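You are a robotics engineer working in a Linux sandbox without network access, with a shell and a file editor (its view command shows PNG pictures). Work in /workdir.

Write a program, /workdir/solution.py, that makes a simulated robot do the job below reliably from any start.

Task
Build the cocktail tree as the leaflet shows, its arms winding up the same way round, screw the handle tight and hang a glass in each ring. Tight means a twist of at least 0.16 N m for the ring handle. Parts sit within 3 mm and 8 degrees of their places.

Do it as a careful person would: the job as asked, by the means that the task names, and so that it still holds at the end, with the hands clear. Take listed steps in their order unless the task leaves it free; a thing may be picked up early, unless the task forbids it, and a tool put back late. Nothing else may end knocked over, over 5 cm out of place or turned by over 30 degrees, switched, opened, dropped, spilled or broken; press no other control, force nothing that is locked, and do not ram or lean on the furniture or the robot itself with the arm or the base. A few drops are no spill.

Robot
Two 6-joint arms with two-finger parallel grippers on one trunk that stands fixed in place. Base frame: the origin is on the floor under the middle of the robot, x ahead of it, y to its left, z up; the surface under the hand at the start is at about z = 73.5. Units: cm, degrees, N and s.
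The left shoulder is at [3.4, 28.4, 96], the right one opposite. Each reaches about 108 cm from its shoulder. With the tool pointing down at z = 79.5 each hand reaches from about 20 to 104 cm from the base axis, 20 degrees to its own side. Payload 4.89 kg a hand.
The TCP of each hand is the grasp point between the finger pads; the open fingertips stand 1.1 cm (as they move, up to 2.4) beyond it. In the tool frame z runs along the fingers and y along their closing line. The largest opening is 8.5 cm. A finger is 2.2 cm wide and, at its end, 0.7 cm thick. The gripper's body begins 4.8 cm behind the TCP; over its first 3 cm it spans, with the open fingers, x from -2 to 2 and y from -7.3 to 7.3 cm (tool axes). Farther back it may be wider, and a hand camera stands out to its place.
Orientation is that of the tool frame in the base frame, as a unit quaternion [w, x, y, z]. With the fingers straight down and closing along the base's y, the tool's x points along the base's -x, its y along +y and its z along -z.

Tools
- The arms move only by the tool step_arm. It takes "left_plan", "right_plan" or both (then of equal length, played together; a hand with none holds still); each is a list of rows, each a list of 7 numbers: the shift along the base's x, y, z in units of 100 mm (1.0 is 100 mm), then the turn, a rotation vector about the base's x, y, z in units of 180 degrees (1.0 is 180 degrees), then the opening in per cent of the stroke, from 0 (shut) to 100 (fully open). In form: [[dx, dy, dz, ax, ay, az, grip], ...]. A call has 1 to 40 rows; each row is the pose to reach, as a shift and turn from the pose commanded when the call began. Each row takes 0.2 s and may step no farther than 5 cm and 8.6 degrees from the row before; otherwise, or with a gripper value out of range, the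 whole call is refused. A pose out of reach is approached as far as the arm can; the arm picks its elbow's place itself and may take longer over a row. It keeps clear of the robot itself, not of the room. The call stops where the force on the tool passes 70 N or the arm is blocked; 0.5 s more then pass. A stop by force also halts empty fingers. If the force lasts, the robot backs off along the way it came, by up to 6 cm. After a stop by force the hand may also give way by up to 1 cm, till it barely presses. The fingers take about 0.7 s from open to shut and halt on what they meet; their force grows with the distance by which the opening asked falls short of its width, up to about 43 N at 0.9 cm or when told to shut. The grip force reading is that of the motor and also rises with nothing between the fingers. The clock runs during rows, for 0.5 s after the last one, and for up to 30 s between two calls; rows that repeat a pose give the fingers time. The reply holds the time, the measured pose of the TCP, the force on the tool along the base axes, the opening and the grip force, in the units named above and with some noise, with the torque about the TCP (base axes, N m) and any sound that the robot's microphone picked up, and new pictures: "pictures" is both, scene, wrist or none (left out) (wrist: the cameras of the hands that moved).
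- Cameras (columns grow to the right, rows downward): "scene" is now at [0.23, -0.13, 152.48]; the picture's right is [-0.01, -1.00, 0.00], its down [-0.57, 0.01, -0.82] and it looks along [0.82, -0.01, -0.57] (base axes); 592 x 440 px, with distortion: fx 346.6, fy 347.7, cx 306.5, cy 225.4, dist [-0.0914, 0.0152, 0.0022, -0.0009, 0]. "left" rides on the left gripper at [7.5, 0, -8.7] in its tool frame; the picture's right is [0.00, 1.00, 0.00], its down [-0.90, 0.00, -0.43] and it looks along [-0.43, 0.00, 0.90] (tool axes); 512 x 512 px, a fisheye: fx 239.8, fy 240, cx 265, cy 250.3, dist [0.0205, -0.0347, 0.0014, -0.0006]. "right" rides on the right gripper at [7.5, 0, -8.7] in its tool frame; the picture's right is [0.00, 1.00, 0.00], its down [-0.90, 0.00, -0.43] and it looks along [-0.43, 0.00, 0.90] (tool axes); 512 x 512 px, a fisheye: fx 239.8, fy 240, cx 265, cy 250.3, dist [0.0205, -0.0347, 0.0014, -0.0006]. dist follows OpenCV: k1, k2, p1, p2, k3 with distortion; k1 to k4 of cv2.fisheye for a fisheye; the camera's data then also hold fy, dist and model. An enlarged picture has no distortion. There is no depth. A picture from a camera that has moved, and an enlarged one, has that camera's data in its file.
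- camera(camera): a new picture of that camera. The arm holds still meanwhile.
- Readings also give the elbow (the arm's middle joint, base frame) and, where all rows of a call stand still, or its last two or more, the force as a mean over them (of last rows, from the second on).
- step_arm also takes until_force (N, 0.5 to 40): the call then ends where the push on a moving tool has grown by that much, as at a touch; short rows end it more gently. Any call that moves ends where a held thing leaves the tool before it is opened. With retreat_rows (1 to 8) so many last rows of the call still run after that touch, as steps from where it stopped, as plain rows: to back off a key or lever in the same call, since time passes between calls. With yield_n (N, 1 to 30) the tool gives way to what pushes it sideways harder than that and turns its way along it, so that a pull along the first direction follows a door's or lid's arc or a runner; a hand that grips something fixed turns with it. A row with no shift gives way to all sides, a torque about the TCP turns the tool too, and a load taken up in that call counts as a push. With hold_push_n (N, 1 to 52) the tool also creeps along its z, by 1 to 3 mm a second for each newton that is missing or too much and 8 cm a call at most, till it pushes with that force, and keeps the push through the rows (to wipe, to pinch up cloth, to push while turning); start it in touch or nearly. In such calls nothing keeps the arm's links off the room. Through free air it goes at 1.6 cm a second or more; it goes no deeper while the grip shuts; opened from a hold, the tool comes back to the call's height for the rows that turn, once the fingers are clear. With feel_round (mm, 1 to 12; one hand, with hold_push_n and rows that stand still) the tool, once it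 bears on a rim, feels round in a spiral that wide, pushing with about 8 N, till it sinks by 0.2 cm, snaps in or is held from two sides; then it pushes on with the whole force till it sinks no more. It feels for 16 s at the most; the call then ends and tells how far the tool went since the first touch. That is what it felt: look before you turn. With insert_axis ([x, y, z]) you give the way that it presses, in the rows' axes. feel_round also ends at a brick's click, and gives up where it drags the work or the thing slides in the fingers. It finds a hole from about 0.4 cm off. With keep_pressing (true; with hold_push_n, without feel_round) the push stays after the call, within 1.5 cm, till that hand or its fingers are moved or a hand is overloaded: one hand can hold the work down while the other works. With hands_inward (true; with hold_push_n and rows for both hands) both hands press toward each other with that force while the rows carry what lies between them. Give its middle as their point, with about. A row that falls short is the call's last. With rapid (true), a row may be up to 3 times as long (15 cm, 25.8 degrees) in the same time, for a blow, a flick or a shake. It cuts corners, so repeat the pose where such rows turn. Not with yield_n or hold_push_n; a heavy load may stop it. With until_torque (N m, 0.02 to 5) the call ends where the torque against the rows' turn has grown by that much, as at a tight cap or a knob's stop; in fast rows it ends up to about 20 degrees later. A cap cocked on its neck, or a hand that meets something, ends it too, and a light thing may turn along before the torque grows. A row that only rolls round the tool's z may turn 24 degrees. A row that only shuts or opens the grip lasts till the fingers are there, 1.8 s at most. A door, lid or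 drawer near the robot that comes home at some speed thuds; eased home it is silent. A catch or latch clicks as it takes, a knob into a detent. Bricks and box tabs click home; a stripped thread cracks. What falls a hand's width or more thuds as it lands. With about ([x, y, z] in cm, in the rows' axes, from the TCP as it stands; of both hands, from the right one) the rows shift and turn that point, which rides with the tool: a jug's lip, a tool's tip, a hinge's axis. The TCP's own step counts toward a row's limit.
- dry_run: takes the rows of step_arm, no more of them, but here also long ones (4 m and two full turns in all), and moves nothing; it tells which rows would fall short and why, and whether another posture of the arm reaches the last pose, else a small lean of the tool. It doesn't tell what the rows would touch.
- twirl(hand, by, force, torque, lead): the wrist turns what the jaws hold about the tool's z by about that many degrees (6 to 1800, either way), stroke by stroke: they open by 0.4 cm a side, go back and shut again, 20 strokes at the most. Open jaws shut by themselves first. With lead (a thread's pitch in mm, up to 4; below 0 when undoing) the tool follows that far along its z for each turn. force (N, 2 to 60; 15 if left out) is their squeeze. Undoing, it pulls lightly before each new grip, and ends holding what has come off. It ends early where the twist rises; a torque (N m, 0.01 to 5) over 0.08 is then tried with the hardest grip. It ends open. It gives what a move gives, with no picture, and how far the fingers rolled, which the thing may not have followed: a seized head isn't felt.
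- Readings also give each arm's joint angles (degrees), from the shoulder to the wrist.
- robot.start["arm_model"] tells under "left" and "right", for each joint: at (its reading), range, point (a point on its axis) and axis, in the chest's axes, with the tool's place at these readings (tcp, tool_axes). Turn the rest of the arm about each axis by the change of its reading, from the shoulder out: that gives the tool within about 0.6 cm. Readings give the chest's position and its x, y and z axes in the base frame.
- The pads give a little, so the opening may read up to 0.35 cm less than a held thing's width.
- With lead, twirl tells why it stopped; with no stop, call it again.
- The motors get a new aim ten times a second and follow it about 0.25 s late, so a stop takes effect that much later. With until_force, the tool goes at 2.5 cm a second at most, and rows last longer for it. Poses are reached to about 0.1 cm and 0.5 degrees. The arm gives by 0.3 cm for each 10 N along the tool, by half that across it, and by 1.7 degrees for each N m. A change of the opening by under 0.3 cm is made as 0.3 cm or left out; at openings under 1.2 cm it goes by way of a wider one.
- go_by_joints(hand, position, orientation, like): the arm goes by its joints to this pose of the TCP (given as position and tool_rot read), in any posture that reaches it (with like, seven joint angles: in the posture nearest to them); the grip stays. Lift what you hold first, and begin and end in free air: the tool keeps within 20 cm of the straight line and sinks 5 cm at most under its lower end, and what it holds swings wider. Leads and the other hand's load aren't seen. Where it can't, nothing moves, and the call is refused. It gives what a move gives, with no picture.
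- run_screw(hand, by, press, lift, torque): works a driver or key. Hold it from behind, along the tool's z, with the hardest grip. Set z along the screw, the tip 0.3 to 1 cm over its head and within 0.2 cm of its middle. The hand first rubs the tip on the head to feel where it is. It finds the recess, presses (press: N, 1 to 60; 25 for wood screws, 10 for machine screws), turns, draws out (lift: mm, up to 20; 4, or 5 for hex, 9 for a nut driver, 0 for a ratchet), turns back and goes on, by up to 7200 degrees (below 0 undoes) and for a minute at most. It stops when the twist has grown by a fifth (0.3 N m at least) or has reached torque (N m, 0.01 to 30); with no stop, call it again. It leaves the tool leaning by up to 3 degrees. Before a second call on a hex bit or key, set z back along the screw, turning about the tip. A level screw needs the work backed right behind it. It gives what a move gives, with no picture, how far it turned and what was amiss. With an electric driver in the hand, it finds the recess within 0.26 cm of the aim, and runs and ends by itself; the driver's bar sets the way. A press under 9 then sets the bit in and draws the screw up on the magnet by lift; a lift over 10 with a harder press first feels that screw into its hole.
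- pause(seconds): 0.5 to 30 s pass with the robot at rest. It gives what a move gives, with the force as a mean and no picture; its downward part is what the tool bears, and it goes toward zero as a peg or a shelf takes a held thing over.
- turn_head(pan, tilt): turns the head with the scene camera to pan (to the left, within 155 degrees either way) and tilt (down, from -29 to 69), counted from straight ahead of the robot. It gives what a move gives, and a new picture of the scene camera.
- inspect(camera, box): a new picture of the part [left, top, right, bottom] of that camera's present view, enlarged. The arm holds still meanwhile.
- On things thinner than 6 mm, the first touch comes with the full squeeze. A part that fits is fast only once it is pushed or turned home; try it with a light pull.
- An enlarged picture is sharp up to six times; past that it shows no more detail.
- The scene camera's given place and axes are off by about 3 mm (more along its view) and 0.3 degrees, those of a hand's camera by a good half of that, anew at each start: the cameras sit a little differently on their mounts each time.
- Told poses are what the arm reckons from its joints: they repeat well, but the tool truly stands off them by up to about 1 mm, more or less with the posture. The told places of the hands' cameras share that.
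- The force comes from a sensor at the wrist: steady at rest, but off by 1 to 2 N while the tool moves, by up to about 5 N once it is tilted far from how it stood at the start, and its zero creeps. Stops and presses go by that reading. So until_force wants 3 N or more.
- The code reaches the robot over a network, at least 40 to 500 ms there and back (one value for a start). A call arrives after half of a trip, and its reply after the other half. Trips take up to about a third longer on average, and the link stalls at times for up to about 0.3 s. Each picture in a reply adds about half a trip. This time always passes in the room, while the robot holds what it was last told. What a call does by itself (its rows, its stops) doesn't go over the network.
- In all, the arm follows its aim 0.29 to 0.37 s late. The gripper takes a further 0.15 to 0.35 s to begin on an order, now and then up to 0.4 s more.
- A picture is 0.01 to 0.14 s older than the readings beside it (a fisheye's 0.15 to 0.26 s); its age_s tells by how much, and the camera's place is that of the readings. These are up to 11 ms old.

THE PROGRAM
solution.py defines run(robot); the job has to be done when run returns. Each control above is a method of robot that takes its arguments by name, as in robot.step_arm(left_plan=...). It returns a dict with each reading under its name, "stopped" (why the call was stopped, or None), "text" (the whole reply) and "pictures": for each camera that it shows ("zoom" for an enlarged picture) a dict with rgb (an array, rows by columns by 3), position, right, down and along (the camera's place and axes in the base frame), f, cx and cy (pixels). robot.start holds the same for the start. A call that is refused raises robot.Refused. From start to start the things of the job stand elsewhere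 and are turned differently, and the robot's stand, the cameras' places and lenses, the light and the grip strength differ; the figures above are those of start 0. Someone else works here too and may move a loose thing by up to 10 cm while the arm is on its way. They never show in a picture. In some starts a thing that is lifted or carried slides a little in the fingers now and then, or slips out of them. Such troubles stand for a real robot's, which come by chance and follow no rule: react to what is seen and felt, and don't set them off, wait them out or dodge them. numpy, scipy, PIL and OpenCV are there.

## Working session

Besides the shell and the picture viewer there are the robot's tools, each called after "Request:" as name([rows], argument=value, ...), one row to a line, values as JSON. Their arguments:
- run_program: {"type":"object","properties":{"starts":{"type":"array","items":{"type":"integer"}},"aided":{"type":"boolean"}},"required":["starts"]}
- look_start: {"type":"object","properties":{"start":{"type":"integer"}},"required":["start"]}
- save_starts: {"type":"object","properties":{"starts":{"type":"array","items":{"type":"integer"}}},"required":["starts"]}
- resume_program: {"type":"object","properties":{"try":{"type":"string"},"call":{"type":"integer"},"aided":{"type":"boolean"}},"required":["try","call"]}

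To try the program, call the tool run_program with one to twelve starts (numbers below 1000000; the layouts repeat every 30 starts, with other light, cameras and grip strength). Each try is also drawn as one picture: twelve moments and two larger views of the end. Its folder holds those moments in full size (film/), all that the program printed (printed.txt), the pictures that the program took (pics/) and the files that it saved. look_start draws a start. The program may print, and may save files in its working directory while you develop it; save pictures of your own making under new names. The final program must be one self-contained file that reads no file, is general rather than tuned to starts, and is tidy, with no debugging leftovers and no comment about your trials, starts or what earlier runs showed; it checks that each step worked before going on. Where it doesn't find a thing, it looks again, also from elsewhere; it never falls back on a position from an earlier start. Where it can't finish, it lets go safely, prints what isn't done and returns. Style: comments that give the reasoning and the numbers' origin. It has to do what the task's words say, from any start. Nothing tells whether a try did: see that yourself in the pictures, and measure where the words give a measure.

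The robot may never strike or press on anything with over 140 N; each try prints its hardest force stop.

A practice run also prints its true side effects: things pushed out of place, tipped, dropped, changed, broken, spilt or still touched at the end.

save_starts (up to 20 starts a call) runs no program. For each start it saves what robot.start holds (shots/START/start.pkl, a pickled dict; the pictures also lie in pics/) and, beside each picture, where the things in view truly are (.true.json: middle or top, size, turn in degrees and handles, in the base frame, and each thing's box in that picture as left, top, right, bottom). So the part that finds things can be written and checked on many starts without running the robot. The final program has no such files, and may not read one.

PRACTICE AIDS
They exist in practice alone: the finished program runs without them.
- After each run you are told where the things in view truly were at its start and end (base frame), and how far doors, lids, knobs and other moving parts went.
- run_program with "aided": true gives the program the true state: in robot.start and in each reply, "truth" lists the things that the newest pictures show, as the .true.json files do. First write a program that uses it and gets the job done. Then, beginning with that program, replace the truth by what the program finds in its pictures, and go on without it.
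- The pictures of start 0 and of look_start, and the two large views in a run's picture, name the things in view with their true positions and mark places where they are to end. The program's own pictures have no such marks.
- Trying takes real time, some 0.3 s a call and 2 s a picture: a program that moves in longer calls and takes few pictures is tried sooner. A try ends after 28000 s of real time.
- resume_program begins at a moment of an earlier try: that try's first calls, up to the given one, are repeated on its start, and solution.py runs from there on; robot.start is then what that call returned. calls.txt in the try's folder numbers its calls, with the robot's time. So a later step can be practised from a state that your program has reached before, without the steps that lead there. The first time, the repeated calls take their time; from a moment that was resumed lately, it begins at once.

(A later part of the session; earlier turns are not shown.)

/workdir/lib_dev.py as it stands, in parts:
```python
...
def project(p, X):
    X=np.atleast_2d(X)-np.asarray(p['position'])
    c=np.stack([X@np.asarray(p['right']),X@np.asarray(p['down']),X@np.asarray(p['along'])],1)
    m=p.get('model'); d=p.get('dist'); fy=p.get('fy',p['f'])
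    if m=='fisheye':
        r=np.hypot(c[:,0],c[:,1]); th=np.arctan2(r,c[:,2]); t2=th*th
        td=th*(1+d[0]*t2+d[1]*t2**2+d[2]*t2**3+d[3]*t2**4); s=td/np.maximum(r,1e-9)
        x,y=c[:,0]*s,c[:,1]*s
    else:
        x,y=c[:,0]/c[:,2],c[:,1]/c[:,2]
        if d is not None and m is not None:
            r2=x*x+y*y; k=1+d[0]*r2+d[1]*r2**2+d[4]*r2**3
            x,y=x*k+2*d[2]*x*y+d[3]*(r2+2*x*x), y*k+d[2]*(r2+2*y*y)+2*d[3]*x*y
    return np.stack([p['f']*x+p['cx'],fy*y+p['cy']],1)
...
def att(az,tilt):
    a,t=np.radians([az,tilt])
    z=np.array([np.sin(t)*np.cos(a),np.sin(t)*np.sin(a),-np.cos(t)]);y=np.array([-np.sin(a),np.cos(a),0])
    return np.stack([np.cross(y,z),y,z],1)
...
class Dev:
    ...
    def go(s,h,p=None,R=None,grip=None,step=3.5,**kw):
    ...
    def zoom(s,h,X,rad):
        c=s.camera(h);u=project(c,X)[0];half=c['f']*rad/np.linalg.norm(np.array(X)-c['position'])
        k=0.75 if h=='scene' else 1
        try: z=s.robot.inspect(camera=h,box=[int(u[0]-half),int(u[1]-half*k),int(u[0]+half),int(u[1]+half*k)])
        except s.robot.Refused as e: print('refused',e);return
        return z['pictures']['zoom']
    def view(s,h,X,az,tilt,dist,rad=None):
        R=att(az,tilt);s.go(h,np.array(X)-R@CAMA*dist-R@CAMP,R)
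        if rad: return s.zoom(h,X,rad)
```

```bash
cd /workdir
mkdir -p src; cat > src/1_shapes.py <<'EOF'
"""Build the cocktail tree, screw its handle tight and hang the five glasses.

The leaflet's order, from the marble base up its five-sided post: the long sleeve, an arm
pointing at the builder, four times a short spacer and an arm a fifth of a turn further
counter-clockwise (seen from above), the top collar, the ring handle, a glass in each ring.

Things are found by fitting the outlines of their known shapes to the pictures: roughly with
the head camera, then closely with the camera of the hand that takes them.
Units: cm, degrees and N, in the robot's base frame.
"""
import itertools

import cv2
import numpy as np
from scipy.ndimage import map_coordinates
from scipy.spatial import cKDTree
from scipy.spatial.transform import Rotation

UP = np.array([0.0, 0.0, 1.0])


class Setback(Exception):
    """A step went wrong in a way that a fresh look and another attempt may mend."""


def unit(v):
    return v / np.maximum(np.linalg.norm(v, axis=-1, keepdims=True), 1e-9)


def heading(angle):
    """Level unit vector(s) at this angle from the base's x."""
    a = np.radians(angle)
    return np.stack([np.cos(a), np.sin(a), np.zeros_like(a)], -1)


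def bearing(v):
    return np.degrees(np.arctan2(v[1], v[0]))


def wrap(angle, period=360.0):
    return (angle + period / 2) % period - period / 2


def spin(angle):
    """Matrix of a turn about the vertical."""
    return Rotation.from_rotvec(UP * np.radians(angle)).as_matrix()


def level_distance(a, b):
    return np.linalg.norm((np.asarray(a) - b)[..., :2], axis=-1)


# ---------------------------------------------------------------------------------------------
# Shapes. A solid tells its edges as seen from an eye (points with tangents, `gap` apart), which
# points lie inside it (to hide edges), and points on its skin (to keep the hands clear of it).

SKIN_DEPTH = 0.025    # points this close under a surface count as outside: no edge hides itself


def line(a, b, gap):
    count = max(2, int(np.linalg.norm(b - a) / gap))
    share = (np.arange(count)[:, None] + 0.5) / count
    return a + (b - a) * share, np.tile(unit(b - a), (count, 1))


def pentagon(radius, z):
    """Corners (the first one twice) of a pentagon with a flat side towards +x."""
    return radius * heading(36.0 + 72 * np.arange(6)) + UP * z


def loop(radius, z, five_sided, gap):
    if five_sided:
        return [line(a, b, gap) for a, b in itertools.pairwise(pentagon(radius, z))]
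    angles = np.linspace(0, 360, max(8, int(2 * np.pi * radius / gap)), endpoint=False)
    return [(radius * heading(angles) + UP * z, heading(angles + 90))]


class Column:
    """Upright round or five-sided solid. Profile and bore list (radius, z) from the bottom up."""

    def __init__(self, profile, bore=(), five_sided=False, five_sided_bore=False, x=0.0):
        self.profile, self.bore = np.array(profile, float), np.array(bore, float)
        self.five_sided, self.five_sided_bore = five_sided, five_sided_bore
        self.centre = np.array([x, 0.0, 0.0])

    def edges(self, eye, gap):
        eye = eye - self.centre
        found = [e for r, z in self.profile for e in loop(r, z, self.five_sided, gap)]
        found += [e for r, z in self.bore for e in loop(r, z, self.five_sided_bore, gap)]
        for (r0, z0), (r1, z1) in itertools.pairwise(self.profile):
            if self.five_sided:
                sides = 36.0 + 72 * np.arange(5)
            else:
                # A cone's outline runs where the sight lines touch its section at eye level.
                cosine = (r0 + (r1 - r0) * (eye[2] - z0) / (z1 - z0)) / (np.hypot(*eye[:2]) + 1e-6)
                half = np.degrees(np.arccos(np.clip(cosine, -1, 1)))
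                sides = bearing(eye) + np.array([half, -half]) if abs(cosine) < 0.97 else []
            found += [line(r0 * heading(a) + UP * z0, r1 * heading(a) + UP * z1, gap) for a in sides]
        return [(points + self.centre, tangents) for points, tangents in found]

    def contains(self, points):
        points = points - self.centre
        z = points[..., 2]

        def radius(five_sided):
            if five_sided:
                return (points @ heading(72.0 * np.arange(5)).T).max(-1) / np.cos(np.radians(36))
            return np.hypot(points[..., 0], points[..., 1])

        outer = np.interp(z, self.profile[:, 1], self.profile[:, 0], left=0, right=0)
        inside = radius(self.five_sided) < outer - SKIN_DEPTH
        if len(self.bore):
            inner = np.interp(z, self.bore[:, 1], self.bore[:, 0])
            inside &= radius(self.five_sided_bore) > inner + SKIN_DEPTH
        return inside

    def skin(self):
        low, high = self.profile[[0, -1], 1]
        levels = np.linspace(low, high, 2 + int(high - low))
        radii = np.interp(levels, self.profile[:, 1], self.profile[:, 0])
        return np.vstack([loop(r, z, False, 1.1)[0][0] for r, z in zip(radii, levels)]) + self.centre


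class Bar:
    """Level bar along x, resting on z = 0."""

    def __init__(self, start, end, half_width, height):
        self.low, self.high = np.array([start, -half_width, 0]), np.array([end, half_width, height])

    def edges(self, eye, gap):
        return [line(np.array([self.low[0], y, z]), np.array([self.high[0], y, z]), gap)
                for y in (self.low[1], self.high[1]) for z in (0, self.high[2])]

    def contains(self, points):
        return ((points > self.low + SKIN_DEPTH) & (points < self.high - SKIN_DEPTH)).all(-1)

    def skin(self):
        return np.vstack([points for points, _ in self.edges(None, 1.0)])


class Hoop:
    """Ring of round wire, standing in the x-z plane."""

    def __init__(self, radius, wire, z):
        self.radius, self.wire, self.centre = radius, wire, UP * z

    def core(self, gap):
        points, tangents = loop(self.radius, 0, False, gap)[0]
        return points[:, [0, 2, 1]] + self.centre, tangents[:, [0, 2, 1]]

    def edges(self, eye, gap):
        points, tangents = self.core(gap)
        across = unit(np.cross(tangents, points - eye)) * self.wire
        return [(points + across, tangents), (points - across, tangents)]

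    def contains(self, points):
        x, y, z = np.moveaxis(points - self.centre, -1, 0)
        return np.hypot(np.hypot(x, z) - self.radius, y) < self.wire - 2 * SKIN_DEPTH

    def skin(self):
        points, _ = self.core(1.0)
        return self.centre + (points - self.centre) * (1 + self.wire / self.radius)


class Kind:
    """A kind of part; its origin is the middle of its underside.

    period: the turn after which it looks the same (0: round). width: across the grip.
    bite: how far below its top the fingertips reach.
    """

    def __init__(self, name, solids, colour=None, period=0, width=0.0, bite=0.0):
        self.name, self.solids, self.colour, self.period = name, solids, colour, period
        self.width, self.bite = width, bite
        self.skin = np.vstack([solid.skin() for solid in solids])
        low, high = self.skin.min(0), self.skin.max(0)
        self.height, self.middle = high[2], (low + high) / 2
        self.size = np.linalg.norm(self.skin - self.middle, axis=1).max()


# The kit's measures, read from enlarged pictures of the hand cameras.
BASE_HEIGHT = 2.2
POST_TOP = 23.7       # above the mat; the base and the whole stack add up to the same height
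STUD_TOP = 25.9
POST_RADIUS = 0.855   # to its corners; the arms' holes are 0.03 wider, the spacers' 0.05
ARM_LENGTH = 8.5      # from the hub's axis to the middle of the ring
RING_HEIGHT = 0.5
GLASS_DROP = 7.05     # a glass's cone meets the ring's bore this far above its foot

STUD = Column([(0.385, POST_TOP), (0.385, STUD_TOP - 0.1), (0.29, STUD_TOP)])
ARM_RING = Column([(2.55, 0), (2.55, RING_HEIGHT)], [(2.1, 0), (2.1, RING_HEIGHT)], x=ARM_LENGTH)

BASE = Kind('base', [Column([(7, 0), (7, 1.8), (6.6, BASE_HEIGHT)]),
                     Column([(0.8, BASE_HEIGHT), (0.8, POST_TOP - 0.4)]), STUD],
            'white', width=1.55, bite=5.2)
POST_END = Kind('post', [Column([(POST_RADIUS, POST_TOP - 3), (POST_RADIUS, POST_TOP - 0.5),
                                 (0.48, POST_TOP)], five_sided=True), STUD], period=72)
SLEEVE = Kind('long sleeve', [Column([(1.6, 0), (1.6, 7.5)], [(0.9, 7.38), (1.02, 7.5)])],
              'dark', width=3.2, bite=2.4)
SPACER = Kind('short spacer', [Column([(1.6, 0), (1.6, 1)], [(0.9, 0.12), (1.02, 1)])],
              'dark', width=3.2, bite=0.86)
# The fingertips stay 0.2 above the spoke, so the hub can be taken from any side.
ARM = Kind('ring arm', [Column([(1.6, 0), (1.6, 2)], [(0.885, 0), (0.885, 2)], five_sided_bore=True),
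                        Bar(1.6, 6.0, 0.36, RING_HEIGHT), ARM_RING],
           'brass', period=360, width=3.2, bite=1.3)
COLLAR = Kind('top collar', [Column([(1.8, 0), (1.8, 0.8)], [(0.44, 0.08), (0.47, 0.8)])],
              'white', width=3.6, bite=0.66)
HANDLE = Kind('ring handle', [Column([(1.3, 0), (1.3, 1.5), (0.9, 2.2)]), Hoop(2.09, 0.39, 4.0)],
              'brass', period=180, width=0.8, bite=3.2)
GLASS = Kind('glass', [Column([(0.4, 3.5), (2.7, 8.3), (2.7, 10)], [(0, 3.8), (2.5, 8.3), (2.5, 10)]),
                       Column([(0.37, 0.6), (0.37, 3.5)]), Column([(1.9, 0.05), (0.37, 0.6)])],
             width=5.4, bite=2.4)
RING = Kind('ring', [ARM_RING, Bar(3.0, 6.0, 0.36, RING_HEIGHT)], period=360)

STACK = [SLEEVE, ARM] + [SPACER, ARM] * 4 + [COLLAR]
KIT = STACK + [HANDLE] + [GLASS] * 5


class Thing:
    """A part of some kind, at a place and turned by a rotation matrix."""

    def __init__(self, kind, place, rot=np.eye(3), score=0.0):
        self.kind, self.place, self.rot, self.score = kind, np.array(place, float), rot, score

    @property
    def yaw(self):
        return bearing(self.rot[:, 0])

    @property
    def tilt(self):
        return np.degrees(np.arccos(min(1.0, self.rot[2, 2])))

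    @property
    def middle(self):
        return self.world(self.kind.middle)

    @property
    def skin(self):
        return self.world(self.kind.skin)

    def world(self, points):
        return points @ self.rot.T + self.place

    def local(self, points):
        return (points - self.place) @ self.rot

    def carried(self, place, rot):
        """This thing, given in some frame, when that frame stands at place and rot."""
        return Thing(self.kind, rot @ self.place + place, rot @ self.rot, self.score)

    def seen_from(self, place, rot):
        """This thing in the frame that stands at place and rot."""
        return self.carried(-place @ rot, rot.T)

    def hides(self, points, eye):
        """Which points the eye cannot see for this thing."""
        sight = unit(eye - points)
        along = ((self.middle - points) * sight).sum(1)
        miss = np.linalg.norm(points + sight * along[:, None] - self.middle, axis=1)
        near = (miss < self.kind.size + 0.5) & (along > -self.kind.size)
        hidden = np.zeros(len(points), bool)
        if near.any():
            # Fine steps next to the point, where its own body is, then even ones across the thing.
            across = along[near, None] + np.arange(-self.kind.size, self.kind.size, 0.25)
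            close = np.tile([0.08, 0.16, 0.28], (near.sum(), 1))
            steps = np.hstack([close, np.maximum(across, 0.08)])
            probes = self.local(points[near, None] + sight[near, None] * steps[..., None])
            hidden[near] = np.any([solid.contains(probes).any(1) for solid in self.kind.solids], 0)
        return hidden

    def outline(self, eye, gap, others=()):
        """Points and tangents of the edges that the eye sees, with others in the way."""
        edges = [e for solid in self.kind.solids for e in solid.edges(self.local(eye), gap)]
        points = self.world(np.vstack([e[0] for e in edges]))
        tangents = np.vstack([e[1] for e in edges]) @ self.rot.T
        # An edge that runs along the sight line has no direction in the picture.
        seen = np.linalg.norm(np.cross(tangents, unit(points - eye)), axis=1) > 0.25
        for body in (self, *others):
            seen[seen] = ~body.hides(points[seen], eye)
        return points[seen], tangents[seen]


EOF
cat > src/2_vision.py <<'EOF'
# ---------------------------------------------------------------------------------------------
# Vision

DIRECTIONS = 12       # edge directions told apart when searching


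class Picture:
    """An enlarged (so undistorted) picture and its edges. `others` are known to be in view."""

    def __init__(self, shot, mount_error=np.zeros(3), others=()):
        self.rgb, self.others = shot['rgb'], list(others)
        self.eye = np.asarray(shot['position']) + mount_error
        self.axes = np.array([shot['right'], shot['down'], shot['along']])
        self.focal, self.centre = shot['f'], np.array([shot['cx'], shot['cy']])
        self.limit = np.array(self.rgb.shape[1::-1]) - 1
        self.smooth = cv2.GaussianBlur(self.rgb.astype(np.float32), (0, 0), 1.0)
        # Logarithms make edges independent of exposure and colour cast; the 40 calms dark grain.
        tone = np.log(self.smooth + 40)
        gx, gy = (cv2.Sobel(tone, cv2.CV_32F, *order) / 8 for order in ((1, 0), (0, 1)))
        self.tensor = (gx * gx - gy * gy).sum(2), 2 * (gx * gy).sum(2)
        # The calmest quarter of the picture shows the grain; an edge has to stand out from it.
        self.faint = max(0.010, 3.0 * np.percentile(np.hypot(*self.tensor), 25) ** 0.5)
        self.maps = {}

    def project(self, points):
        local = (points - self.eye) @ self.axes.T
        return local[..., :2] / np.maximum(local[..., 2:], 0.1) * self.focal + self.centre

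    def scale(self, point):
        """Pixels per cm at a point."""
        return self.focal / ((point - self.eye) @ self.axes[2])

    def shows(self, pixels, border=0):
        return ((pixels >= border) & (pixels <= self.limit - border)).all(-1)

    def normals(self, points, tangents):
        along = unit(self.project(points + 0.01 * tangents) - self.project(points))
        return np.stack([-along[:, 1], along[:, 0]], 1)

    def strength(self, angle, pixels=None):
        """Contrast across an edge whose normal has this angle, less the contrast along it."""
        a, b = self.tensor if pixels is None else (
            map_coordinates(t, [pixels[..., 1], pixels[..., 0]], order=1) for t in self.tensor)
        return np.sqrt(np.maximum(a * np.cos(2 * angle) + b * np.sin(2 * angle), 0))

    def edge_maps(self, slack):
        """For each direction, how sure (0 to 1) an edge is within `slack` pixels."""
        if slack not in self.maps:
            disc = cv2.getStructuringElement(cv2.MORPH_ELLIPSE, (2 * slack + 1,) * 2)
            maps = []
            for k in range(DIRECTIONS):
                strength = self.strength(np.pi * k / DIRECTIONS).astype(np.float32)
                sure = strength ** 2 / (strength ** 2 + (1.5 * self.faint) ** 2)
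                # Where edges crowd (print, wood grain), one more of them proves little.
                sure = np.maximum(sure - 0.6 * cv2.blur(sure, (8 * slack + 13,) * 2), 0)
                maps.append(cv2.GaussianBlur(cv2.dilate(sure, disc), (0, 0), 0.5 * slack))
            self.maps[slack] = np.array(maps)
        return self.maps[slack]

    def colour_mask(self, colour):
        """Pixels of a part's colour, judged against the grey mat."""
        if colour not in self.maps:
            tone = np.log(self.smooth + 5)
            cast = np.abs(tone - tone[..., 1:2]).max(2)
            grey = (cast < 0.25) & (self.smooth[..., 1] > 60) & (self.smooth[..., 1] < 215)
            red, green, blue = np.moveaxis(tone - np.median(tone[grey] if grey.any() else tone), 2, 0)
            if grey.any():
                red, green, blue = np.moveaxis(tone - np.median(tone[grey], 0), 2, 0)
            self.maps.update(dark=green < -0.35,
                             white=(green > 0.15) & (blue - green > -0.2),
                             brass=(blue - green < -0.3) & (red - green < 0.6 * (green - blue)))
        return self.maps[colour]

    def sample(self, image, points, *layer):
        """The image's values where the points show; 0 outside the picture."""
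        pixels = self.project(points)
        column, row = np.moveaxis(np.clip(np.rint(pixels), 0, self.limit).astype(int), -1, 0)
        return image[(*layer, row, column)] * self.shows(pixels)


def match(picture, thing, shifts, slack, count=120):
    """How well the thing's outline lies on edges (0 to 1) at each shift, within slack (cm)."""
    gap = np.clip(thing.kind.size / 12, 0.15, 0.6)
    points, tangents = thing.outline(picture.eye, gap, picture.others)
    if len(points) < 12:
        return np.zeros(len(shifts))
    some = np.linspace(0, len(points) - 1, min(count, len(points))).astype(int)
    points, normals = points[some], picture.normals(points[some], tangents[some])
    direction = np.rint(np.arctan2(normals[:, 1], normals[:, 0]) / np.pi * DIRECTIONS).astype(int)
    maps = picture.edge_maps(max(1, round(slack * picture.scale(thing.middle))))
    return np.concatenate([picture.sample(maps, points + batch[:, None], direction % DIRECTIONS).mean(1)
                           for batch in np.array_split(shifts, 1 + len(shifts) // 4000)])


def grid(half_x, half_y, step):
    """Level shifts that fill a rectangle about the origin."""
    x, y = (step * np.arange(-int(half / step), int(half / step) + 1) for half in (half_x, half_y))
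    return np.stack(np.meshgrid(x, y, [0.0]), -1).reshape(-1, 3)


def search(picture, thing, reach, step, turns=(0,), rises=(0,)):
    """The best match for a thing within `reach` of where it is thought to be."""
    shifts = np.vstack([grid(reach, reach, step) + UP * rise for rise in rises])
    best = Thing(thing.kind, thing.place, thing.rot, -1.0)
    for turn in turns:
        turned = Thing(thing.kind, thing.place, spin(turn) @ thing.rot)
        scores = match(picture, turned, shifts, 0.5 * step)
        if scores.max() > best.score:
            best = Thing(thing.kind, thing.place + shifts[scores.argmax()], turned.rot, scores.max())
    return best


def edge_offsets(picture, points, normals, reach):
    """Pixels from each point to the best edge along its normal, and whether there is one."""
    steps = np.arange(-np.ceil(reach) - 1, np.ceil(reach) + 1.1, 0.5)
    probes = picture.project(points)[:, None] + steps[:, None] * normals[:, None]
    strength = picture.strength(np.arctan2(normals[:, 1:], normals[:, :1]), probes)
    before, here, after = strength[:, :-2], strength[:, 1:-1], strength[:, 2:]
    # Any clear ridge counts nearly as much as the strongest, so the nearest tends to win.
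    merit = ((here >= before) & (here > after) & (here > picture.faint)) * (
        here / (here + 3 * picture.faint) * np.exp(-0.5 * (steps[1:-1] / reach) ** 2))
    index = np.arange(len(points)), merit.argmax(1)
    bend = np.minimum(before[index] - 2 * here[index] + after[index], -1e-9)
    between = np.clip(0.5 * (before[index] - after[index]) / bend, -0.5, 0.5)
    return steps[1:-1][index[1]] + 0.5 * between, merit[index] > 0


def refine(pictures, thing, slack, rise=0.0, tilt=0.0):
    """Pull the outline onto the edges, starting within `slack` of them.

    rise (cm) and tilt (degrees) tell how far the thing may differ in height and from its present
    axis. The result's score is the share of the outline that lies on an edge.
    """
    start, kind = thing, thing.kind
    # Expected spread of shift and turn; the edges' own is taken as 0.1 cm, as their errors go together.
    spread = np.maximum([1, 1, rise, *np.radians([tilt, tilt, 10 if kind.period else 0])], 1e-5)
    for reach in slack * np.array([1, 1, 0.7, 0.5, 0.35, 0.25, 0.15, 0.15]):
        rows, offsets, weights, close = [], [], [], []
        for picture in pictures:
            scale = picture.scale(thing.middle)
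            points, tangents = thing.outline(picture.eye, max(0.06, 6 / scale), picture.others)
            shown = picture.shows(picture.project(points), 4)
            points, normals = points[shown], picture.normals(points[shown], tangents[shown])
            pixels = max(reach * scale, 2.5)
            offset, found = edge_offsets(picture, points, normals, pixels)
            moved = picture.project(points[:, None] + 0.01 * np.eye(3)) - picture.project(points)[:, None]
            slope = (moved * normals[:, None]).sum(2) / (0.01 * scale)
            rows.append(np.hstack([slope, np.cross(points - thing.middle, slope)]))
            offsets.append(offset / scale)
            weights.append(found / (1 + (2 * offset / pixels) ** 2) ** 2)
            close.append(found & (np.abs(offset) < max(1.5, 0.02 * scale)))
        rows, offsets, weights, close = map(np.concatenate, (rows, offsets, weights, close))
        if len(rows) < 20:
            return Thing(kind, start.place, start.rot, 0.0)
        gone = np.r_[thing.middle - start.middle, Rotation.from_matrix(thing.rot @ start.rot.T).as_rotvec()]
        weighted = rows.T * weights / 0.1 ** 2
        step = np.linalg.solve(weighted @ rows + np.diag(spread ** -2), weighted @ offsets - gone / spread ** 2)
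        rot = Rotation.from_rotvec(step[3:]).as_matrix() @ thing.rot
        thing = Thing(kind, thing.middle + step[:3] - rot @ kind.middle, rot, close.mean())
    return thing


def locate(picture, thing, reach, turn=0.0, rise=0.0, tilt=0.0):
    """Search a close picture for the thing, within reach (cm) and turn (degrees), then refine."""
    step = max(0.05, reach / 12)
    turn_step = np.degrees(1.5 * step / thing.kind.size)
    turns = np.linspace(-turn, turn, 1 + 2 * int(np.ceil(turn / turn_step))) if thing.kind.period else (0,)
    found = search(picture, thing, reach, step, turns)
    if step > 0.1:
        found = search(picture, found, step, step / 3, np.array([-0.4, 0, 0.4]) * turn_step * (len(turns) > 1))
    return refine([picture], found, 0.1, rise, tilt)


def candidates(picture, kind, middle, half_x, half_y, most):
    """The likeliest things of a kind that stand in a level rectangle, best first."""
    probe = Thing(kind, middle)
    shifts = grid(half_x, half_y, 0.2 if kind.colour else 0.25)
    body = middle + kind.solids[0].skin() * [0.85, 0.85, 1]
    body = body[np.linspace(0, len(body) - 1, 14).astype(int)]
    if kind.colour:
        # Colour rules out nearly all places before the outline is tried in every turn.
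        share = picture.sample(picture.colour_mask(kind.colour), body + shifts[:, None]).mean(1)
        shifts = shifts[share > 0.55]
    found = []
    if kind.period:
        probe = Thing(Kind('hub', kind.solids[:1]), middle)
    scores = match(picture, probe, shifts, 0.12, 60) if len(shifts) else []
    while len(found) < most and len(shifts):
        place = middle + shifts[np.argmax(scores)]
        rest = level_distance(middle + shifts, place) > 0.8 * kind.width + 1
        shifts, scores = shifts[rest], scores[rest]
        if any(other.hides(place[None] + kind.middle[2] * UP, picture.eye)[0] for other in picture.others):
            continue
        thing = search(picture, Thing(kind, place), 0.4, 0.2, np.arange(0, kind.period or 1, 6.0))
        thing = search(picture, thing, 0.3, 0.15, np.arange(-4, 5, 2) if kind.period else (0,))
        thing = refine([picture], thing, 0.2)
        thing.score = match(picture, thing, np.zeros((1, 3)), 0.08, 200)[0]
        if kind.colour:
            inner = thing.world(thing.kind.solids[0].skin() * [0.85, 0.85, 1])
            thing.score *= min(1.0, picture.sample(picture.colour_mask(kind.colour), inner).mean() / 0.7)
        found.append(thing)
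    return sorted(found, key=lambda thing: -thing.score)


EOF
cat lib_dev.py > solution.py; cat >> solution.py <<'EOF'
def run(robot):
    D=Dev(robot)
    D.go('right',[48,-56,104],att(0,0))
    D.go('left',[48,56,104],att(0,0))
    D.cam['scene']=robot.turn_head(pan=5,tilt=42)['pictures']['scene']
    for y in (-28,8,44): D.zoom('scene',[78,y,77],23)
EOF
```

```text
(no output)
```

Request:
run_program(starts=[5,9,23])

```text
start 5: the program ran to its end; ended at 8 s after 6 calls; force stops 0; side effects: none; picture: runs/009_start5/film.png
truly, at the start (base frame, cm): long sleeve middle [90.3, -4.5, 78.1], turned -90.0 degrees; ring arm middle [90.8, 27.2, 75.4], turned 90.0 degrees; cordial glass middle [90.8, -18.0, 79.4], turned -90.0 degrees; short spacer middle [82.8, -4.0, 74.9], turned -90.0 degrees; ring arm middle [81.8, 27.2, 75.4], turned 90.0 degrees; cordial glass middle [90.8, -28.0, 79.4], turned -90.0 degrees; short spacer middle [75.8, -4.0, 74.9], turned -90.0 degrees; ring arm middle [72.8, 27.2, 75.4], turned 90.0 degrees; cordial glass middle [81.3, -18.5, 79.4], turned -90.0 degrees; short spacer middle [75.8, -10.5, 74.9], turned -90.0 degrees; ring arm middle [87.8, 42.2, 75.4], turned 90.0 degrees; cordial glass middle [81.3, -28.5, 79.4], turned -90.0 degrees; short spacer middle [82.8, -10.5, 74.9], turned -90.0 degrees; ring arm middle [78.8, 42.2, 75.4], turned 90.0 degrees; cordial glass middle [72.3, -23.0, 79.4], turned -90.0 degrees; top collar middle [90.3, -11.0, 74.8], turned -90.0 degrees
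truly, at the end (base frame, cm): long sleeve middle [90.3, -4.5, 78.1], turned -90.0 degrees; ring arm middle [90.8, 27.2, 75.4], turned 90.0 degrees; cordial glass middle [90.8, -18.0, 79.4], turned -90.0 degrees; short spacer middle [82.8, -4.0, 74.9], turned -90.0 degrees; ring arm middle [81.8, 27.2, 75.4], turned 90.0 degrees; cordial glass middle [90.8, -28.0, 79.4], turned -90.0 degrees; short spacer middle [75.8, -4.0, 74.9], turned -90.0 degrees; ring arm middle [72.8, 27.2, 75.4], turned 90.0 degrees; cordial glass middle [81.3, -18.5, 79.4], turned -90.0 degrees; short spacer middle [75.8, -10.5, 74.9], turned -90.0 degrees; ring arm middle [87.8, 42.2, 75.4], turned 90.0 degrees; cordial glass middle [81.3, -28.5, 79.4], turned -90.0 degrees; short spacer middle [82.8, -10.5, 74.9], turned -90.0 degrees; ring arm middle [78.8, 42.2, 75.4], turned 90.0 degrees; cordial glass middle [72.3, -23.0, 79.4], turned -90.0 degrees; top collar middle [90.3, -11.0, 74.8], turned -90.0 degrees
right -> [ 48. -56. 104.] err [-0.06  0.    0.01] [ 0.11 -0.11  0.  ] F [0.7, 0.1, -0.3] w 8.52 
left -> [ 48.  56. 104.] err [-0.12  0.    0.04] [-0.23 -0.11  0.11] F [0.3, -0.9, 0.1] w 8.52

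start 9: the program ran to its end; ended at 10 s after 6 calls; force stops 0; side effects: none; picture: runs/009_start9/film.png
truly, at the start (base frame, cm): long sleeve middle [90.3, -4.5, 78.1], turned -90.0 degrees; ring arm middle [90.8, 27.2, 75.4], turned 90.0 degrees; cordial glass middle [90.8, -18.0, 79.4], turned -90.0 degrees; short spacer middle [82.8, -4.0, 74.9], turned -90.0 degrees; ring arm middle [81.8, 27.2, 75.4], turned 90.0 degrees; cordial glass middle [90.8, -28.0, 79.4], turned -90.0 degrees; short spacer middle [75.8, -4.0, 74.9], turned -90.0 degrees; ring arm middle [72.8, 27.2, 75.4], turned 90.0 degrees; cordial glass middle [81.3, -18.5, 79.4], turned -90.0 degrees; short spacer middle [75.8, -10.5, 74.9], turned -90.0 degrees; ring arm middle [87.8, 42.2, 75.4], turned 90.0 degrees; cordial glass middle [81.3, -28.5, 79.4], turned -90.0 degrees; short spacer middle [82.8, -10.5, 74.9], turned -90.0 degrees; ring arm middle [78.8, 42.2, 75.4], turned 90.0 degrees; cordial glass middle [72.3, -23.0, 79.4], turned -90.0 degrees; top collar middle [90.3, -11.0, 74.8], turned -90.0 degrees
truly, at the end (base frame, cm): long sleeve middle [90.3, -4.5, 78.1], turned -90.0 degrees; ring arm middle [90.8, 27.2, 75.4], turned 90.0 degrees; cordial glass middle [90.8, -18.0, 79.4], turned -90.0 degrees; short spacer middle [82.8, -4.0, 74.9], turned -90.0 degrees; ring arm middle [81.8, 27.2, 75.4], turned 90.0 degrees; cordial glass middle [90.8, -28.0, 79.4], turned -90.0 degrees; short spacer middle [75.8, -4.0, 74.9], turned -90.0 degrees; ring arm middle [72.8, 27.2, 75.4], turned 90.0 degrees; cordial glass middle [81.3, -18.5, 79.4], turned -90.0 degrees; short spacer middle [75.8, -10.5, 74.9], turned -90.0 degrees; ring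 arm middle [87.8, 42.2, 75.4], turned 90.0 degrees; cordial glass middle [81.3, -28.5, 79.4], turned -90.0 degrees; short spacer middle [82.8, -10.5, 74.9], turned -90.0 degrees; ring arm middle [78.8, 42.2, 75.4], turned 90.0 degrees; cordial glass middle [72.3, -23.0, 79.4], turned -90.0 degrees; top collar middle [90.3, -11.0, 74.8], turned -90.0 degrees
right -> [ 48. -56. 104.] err [0.   0.02 0.02] [ 0.   -0.23  0.  ] F [-0.3, -0.1, 0.1] w 8.52 
left -> [ 48.  56. 104.] err [-0.03  0.02 -0.05] [-0.11 -0.11  0.  ] F [0.1, -1.0, -0.1] w 8.52

start 23: the program ran to its end; ended at 7 s after 6 calls; force stops 0; side effects: none; picture: runs/009_start23/film.png
truly, at the start (base frame, cm): long sleeve middle [90.3, -4.5, 78.1], turned -90.0 degrees; ring arm middle [90.8, 27.2, 75.4], turned 90.0 degrees; cordial glass middle [90.8, -18.0, 79.4], turned -90.0 degrees; short spacer middle [82.8, -4.0, 74.9], turned -90.0 degrees; ring arm middle [81.8, 27.2, 75.4], turned 90.0 degrees; cordial glass middle [90.8, -28.0, 79.4], turned -90.0 degrees; short spacer middle [75.8, -4.0, 74.9], turned -90.0 degrees; ring arm middle [72.8, 27.2, 75.4], turned 90.0 degrees; cordial glass middle [81.3, -18.5, 79.4], turned -90.0 degrees; short spacer middle [75.8, -10.5, 74.9], turned -90.0 degrees; ring arm middle [87.8, 42.2, 75.4], turned 90.0 degrees; cordial glass middle [81.3, -28.5, 79.4], turned -90.0 degrees; short spacer middle [82.8, -10.5, 74.9], turned -90.0 degrees; ring arm middle [78.8, 42.2, 75.4], turned 90.0 degrees; cordial glass middle [72.3, -23.0, 79.4], turned -90.0 degrees; top collar middle [90.3, -11.0, 74.8], turned -90.0 degrees
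truly, at the end (base frame, cm): long sleeve middle [90.3, -4.5, 78.1], turned -90.0 degrees; ring arm middle [90.8, 27.2, 75.4], turned 90.0 degrees; cordial glass middle [90.8, -18.0, 79.4], turned -90.0 degrees; short spacer middle [82.8, -4.0, 74.9], turned -90.0 degrees; ring arm middle [81.8, 27.2, 75.4], turned 90.0 degrees; cordial glass middle [90.8, -28.0, 79.4], turned -90.0 degrees; short spacer middle [75.8, -4.0, 74.9], turned -90.0 degrees; ring arm middle [72.8, 27.2, 75.4], turned 90.0 degrees; cordial glass middle [81.3, -18.5, 79.4], turned -90.0 degrees; short spacer middle [75.8, -10.5, 74.9], turned -90.0 degrees; ring arm middle [87.8, 42.2, 75.4], turned 90.0 degrees; cordial glass middle [81.3, -28.5, 79.4], turned -90.0 degrees; short spacer middle [82.8, -10.5, 74.9], turned -90.0 degrees; ring arm middle [78.8, 42.2, 75.4], turned 90.0 degrees; cordial glass middle [72.3, -23.0, 79.4], turned -90.0 degrees; top collar middle [90.3, -11.0, 74.8], turned -90.0 degrees
right -> [ 48. -56. 104.] err [-0.06 -0.04  0.01] [ 0.   -0.23  0.  ] F [-0.2, 0.4, 0.1] w 8.5 
left -> [ 48.  56. 104.] err [-0.08  0.01  0.02] [-0.23 -0.11  0.11] F [0.6, 0.2, -1.0] w 8.5
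```

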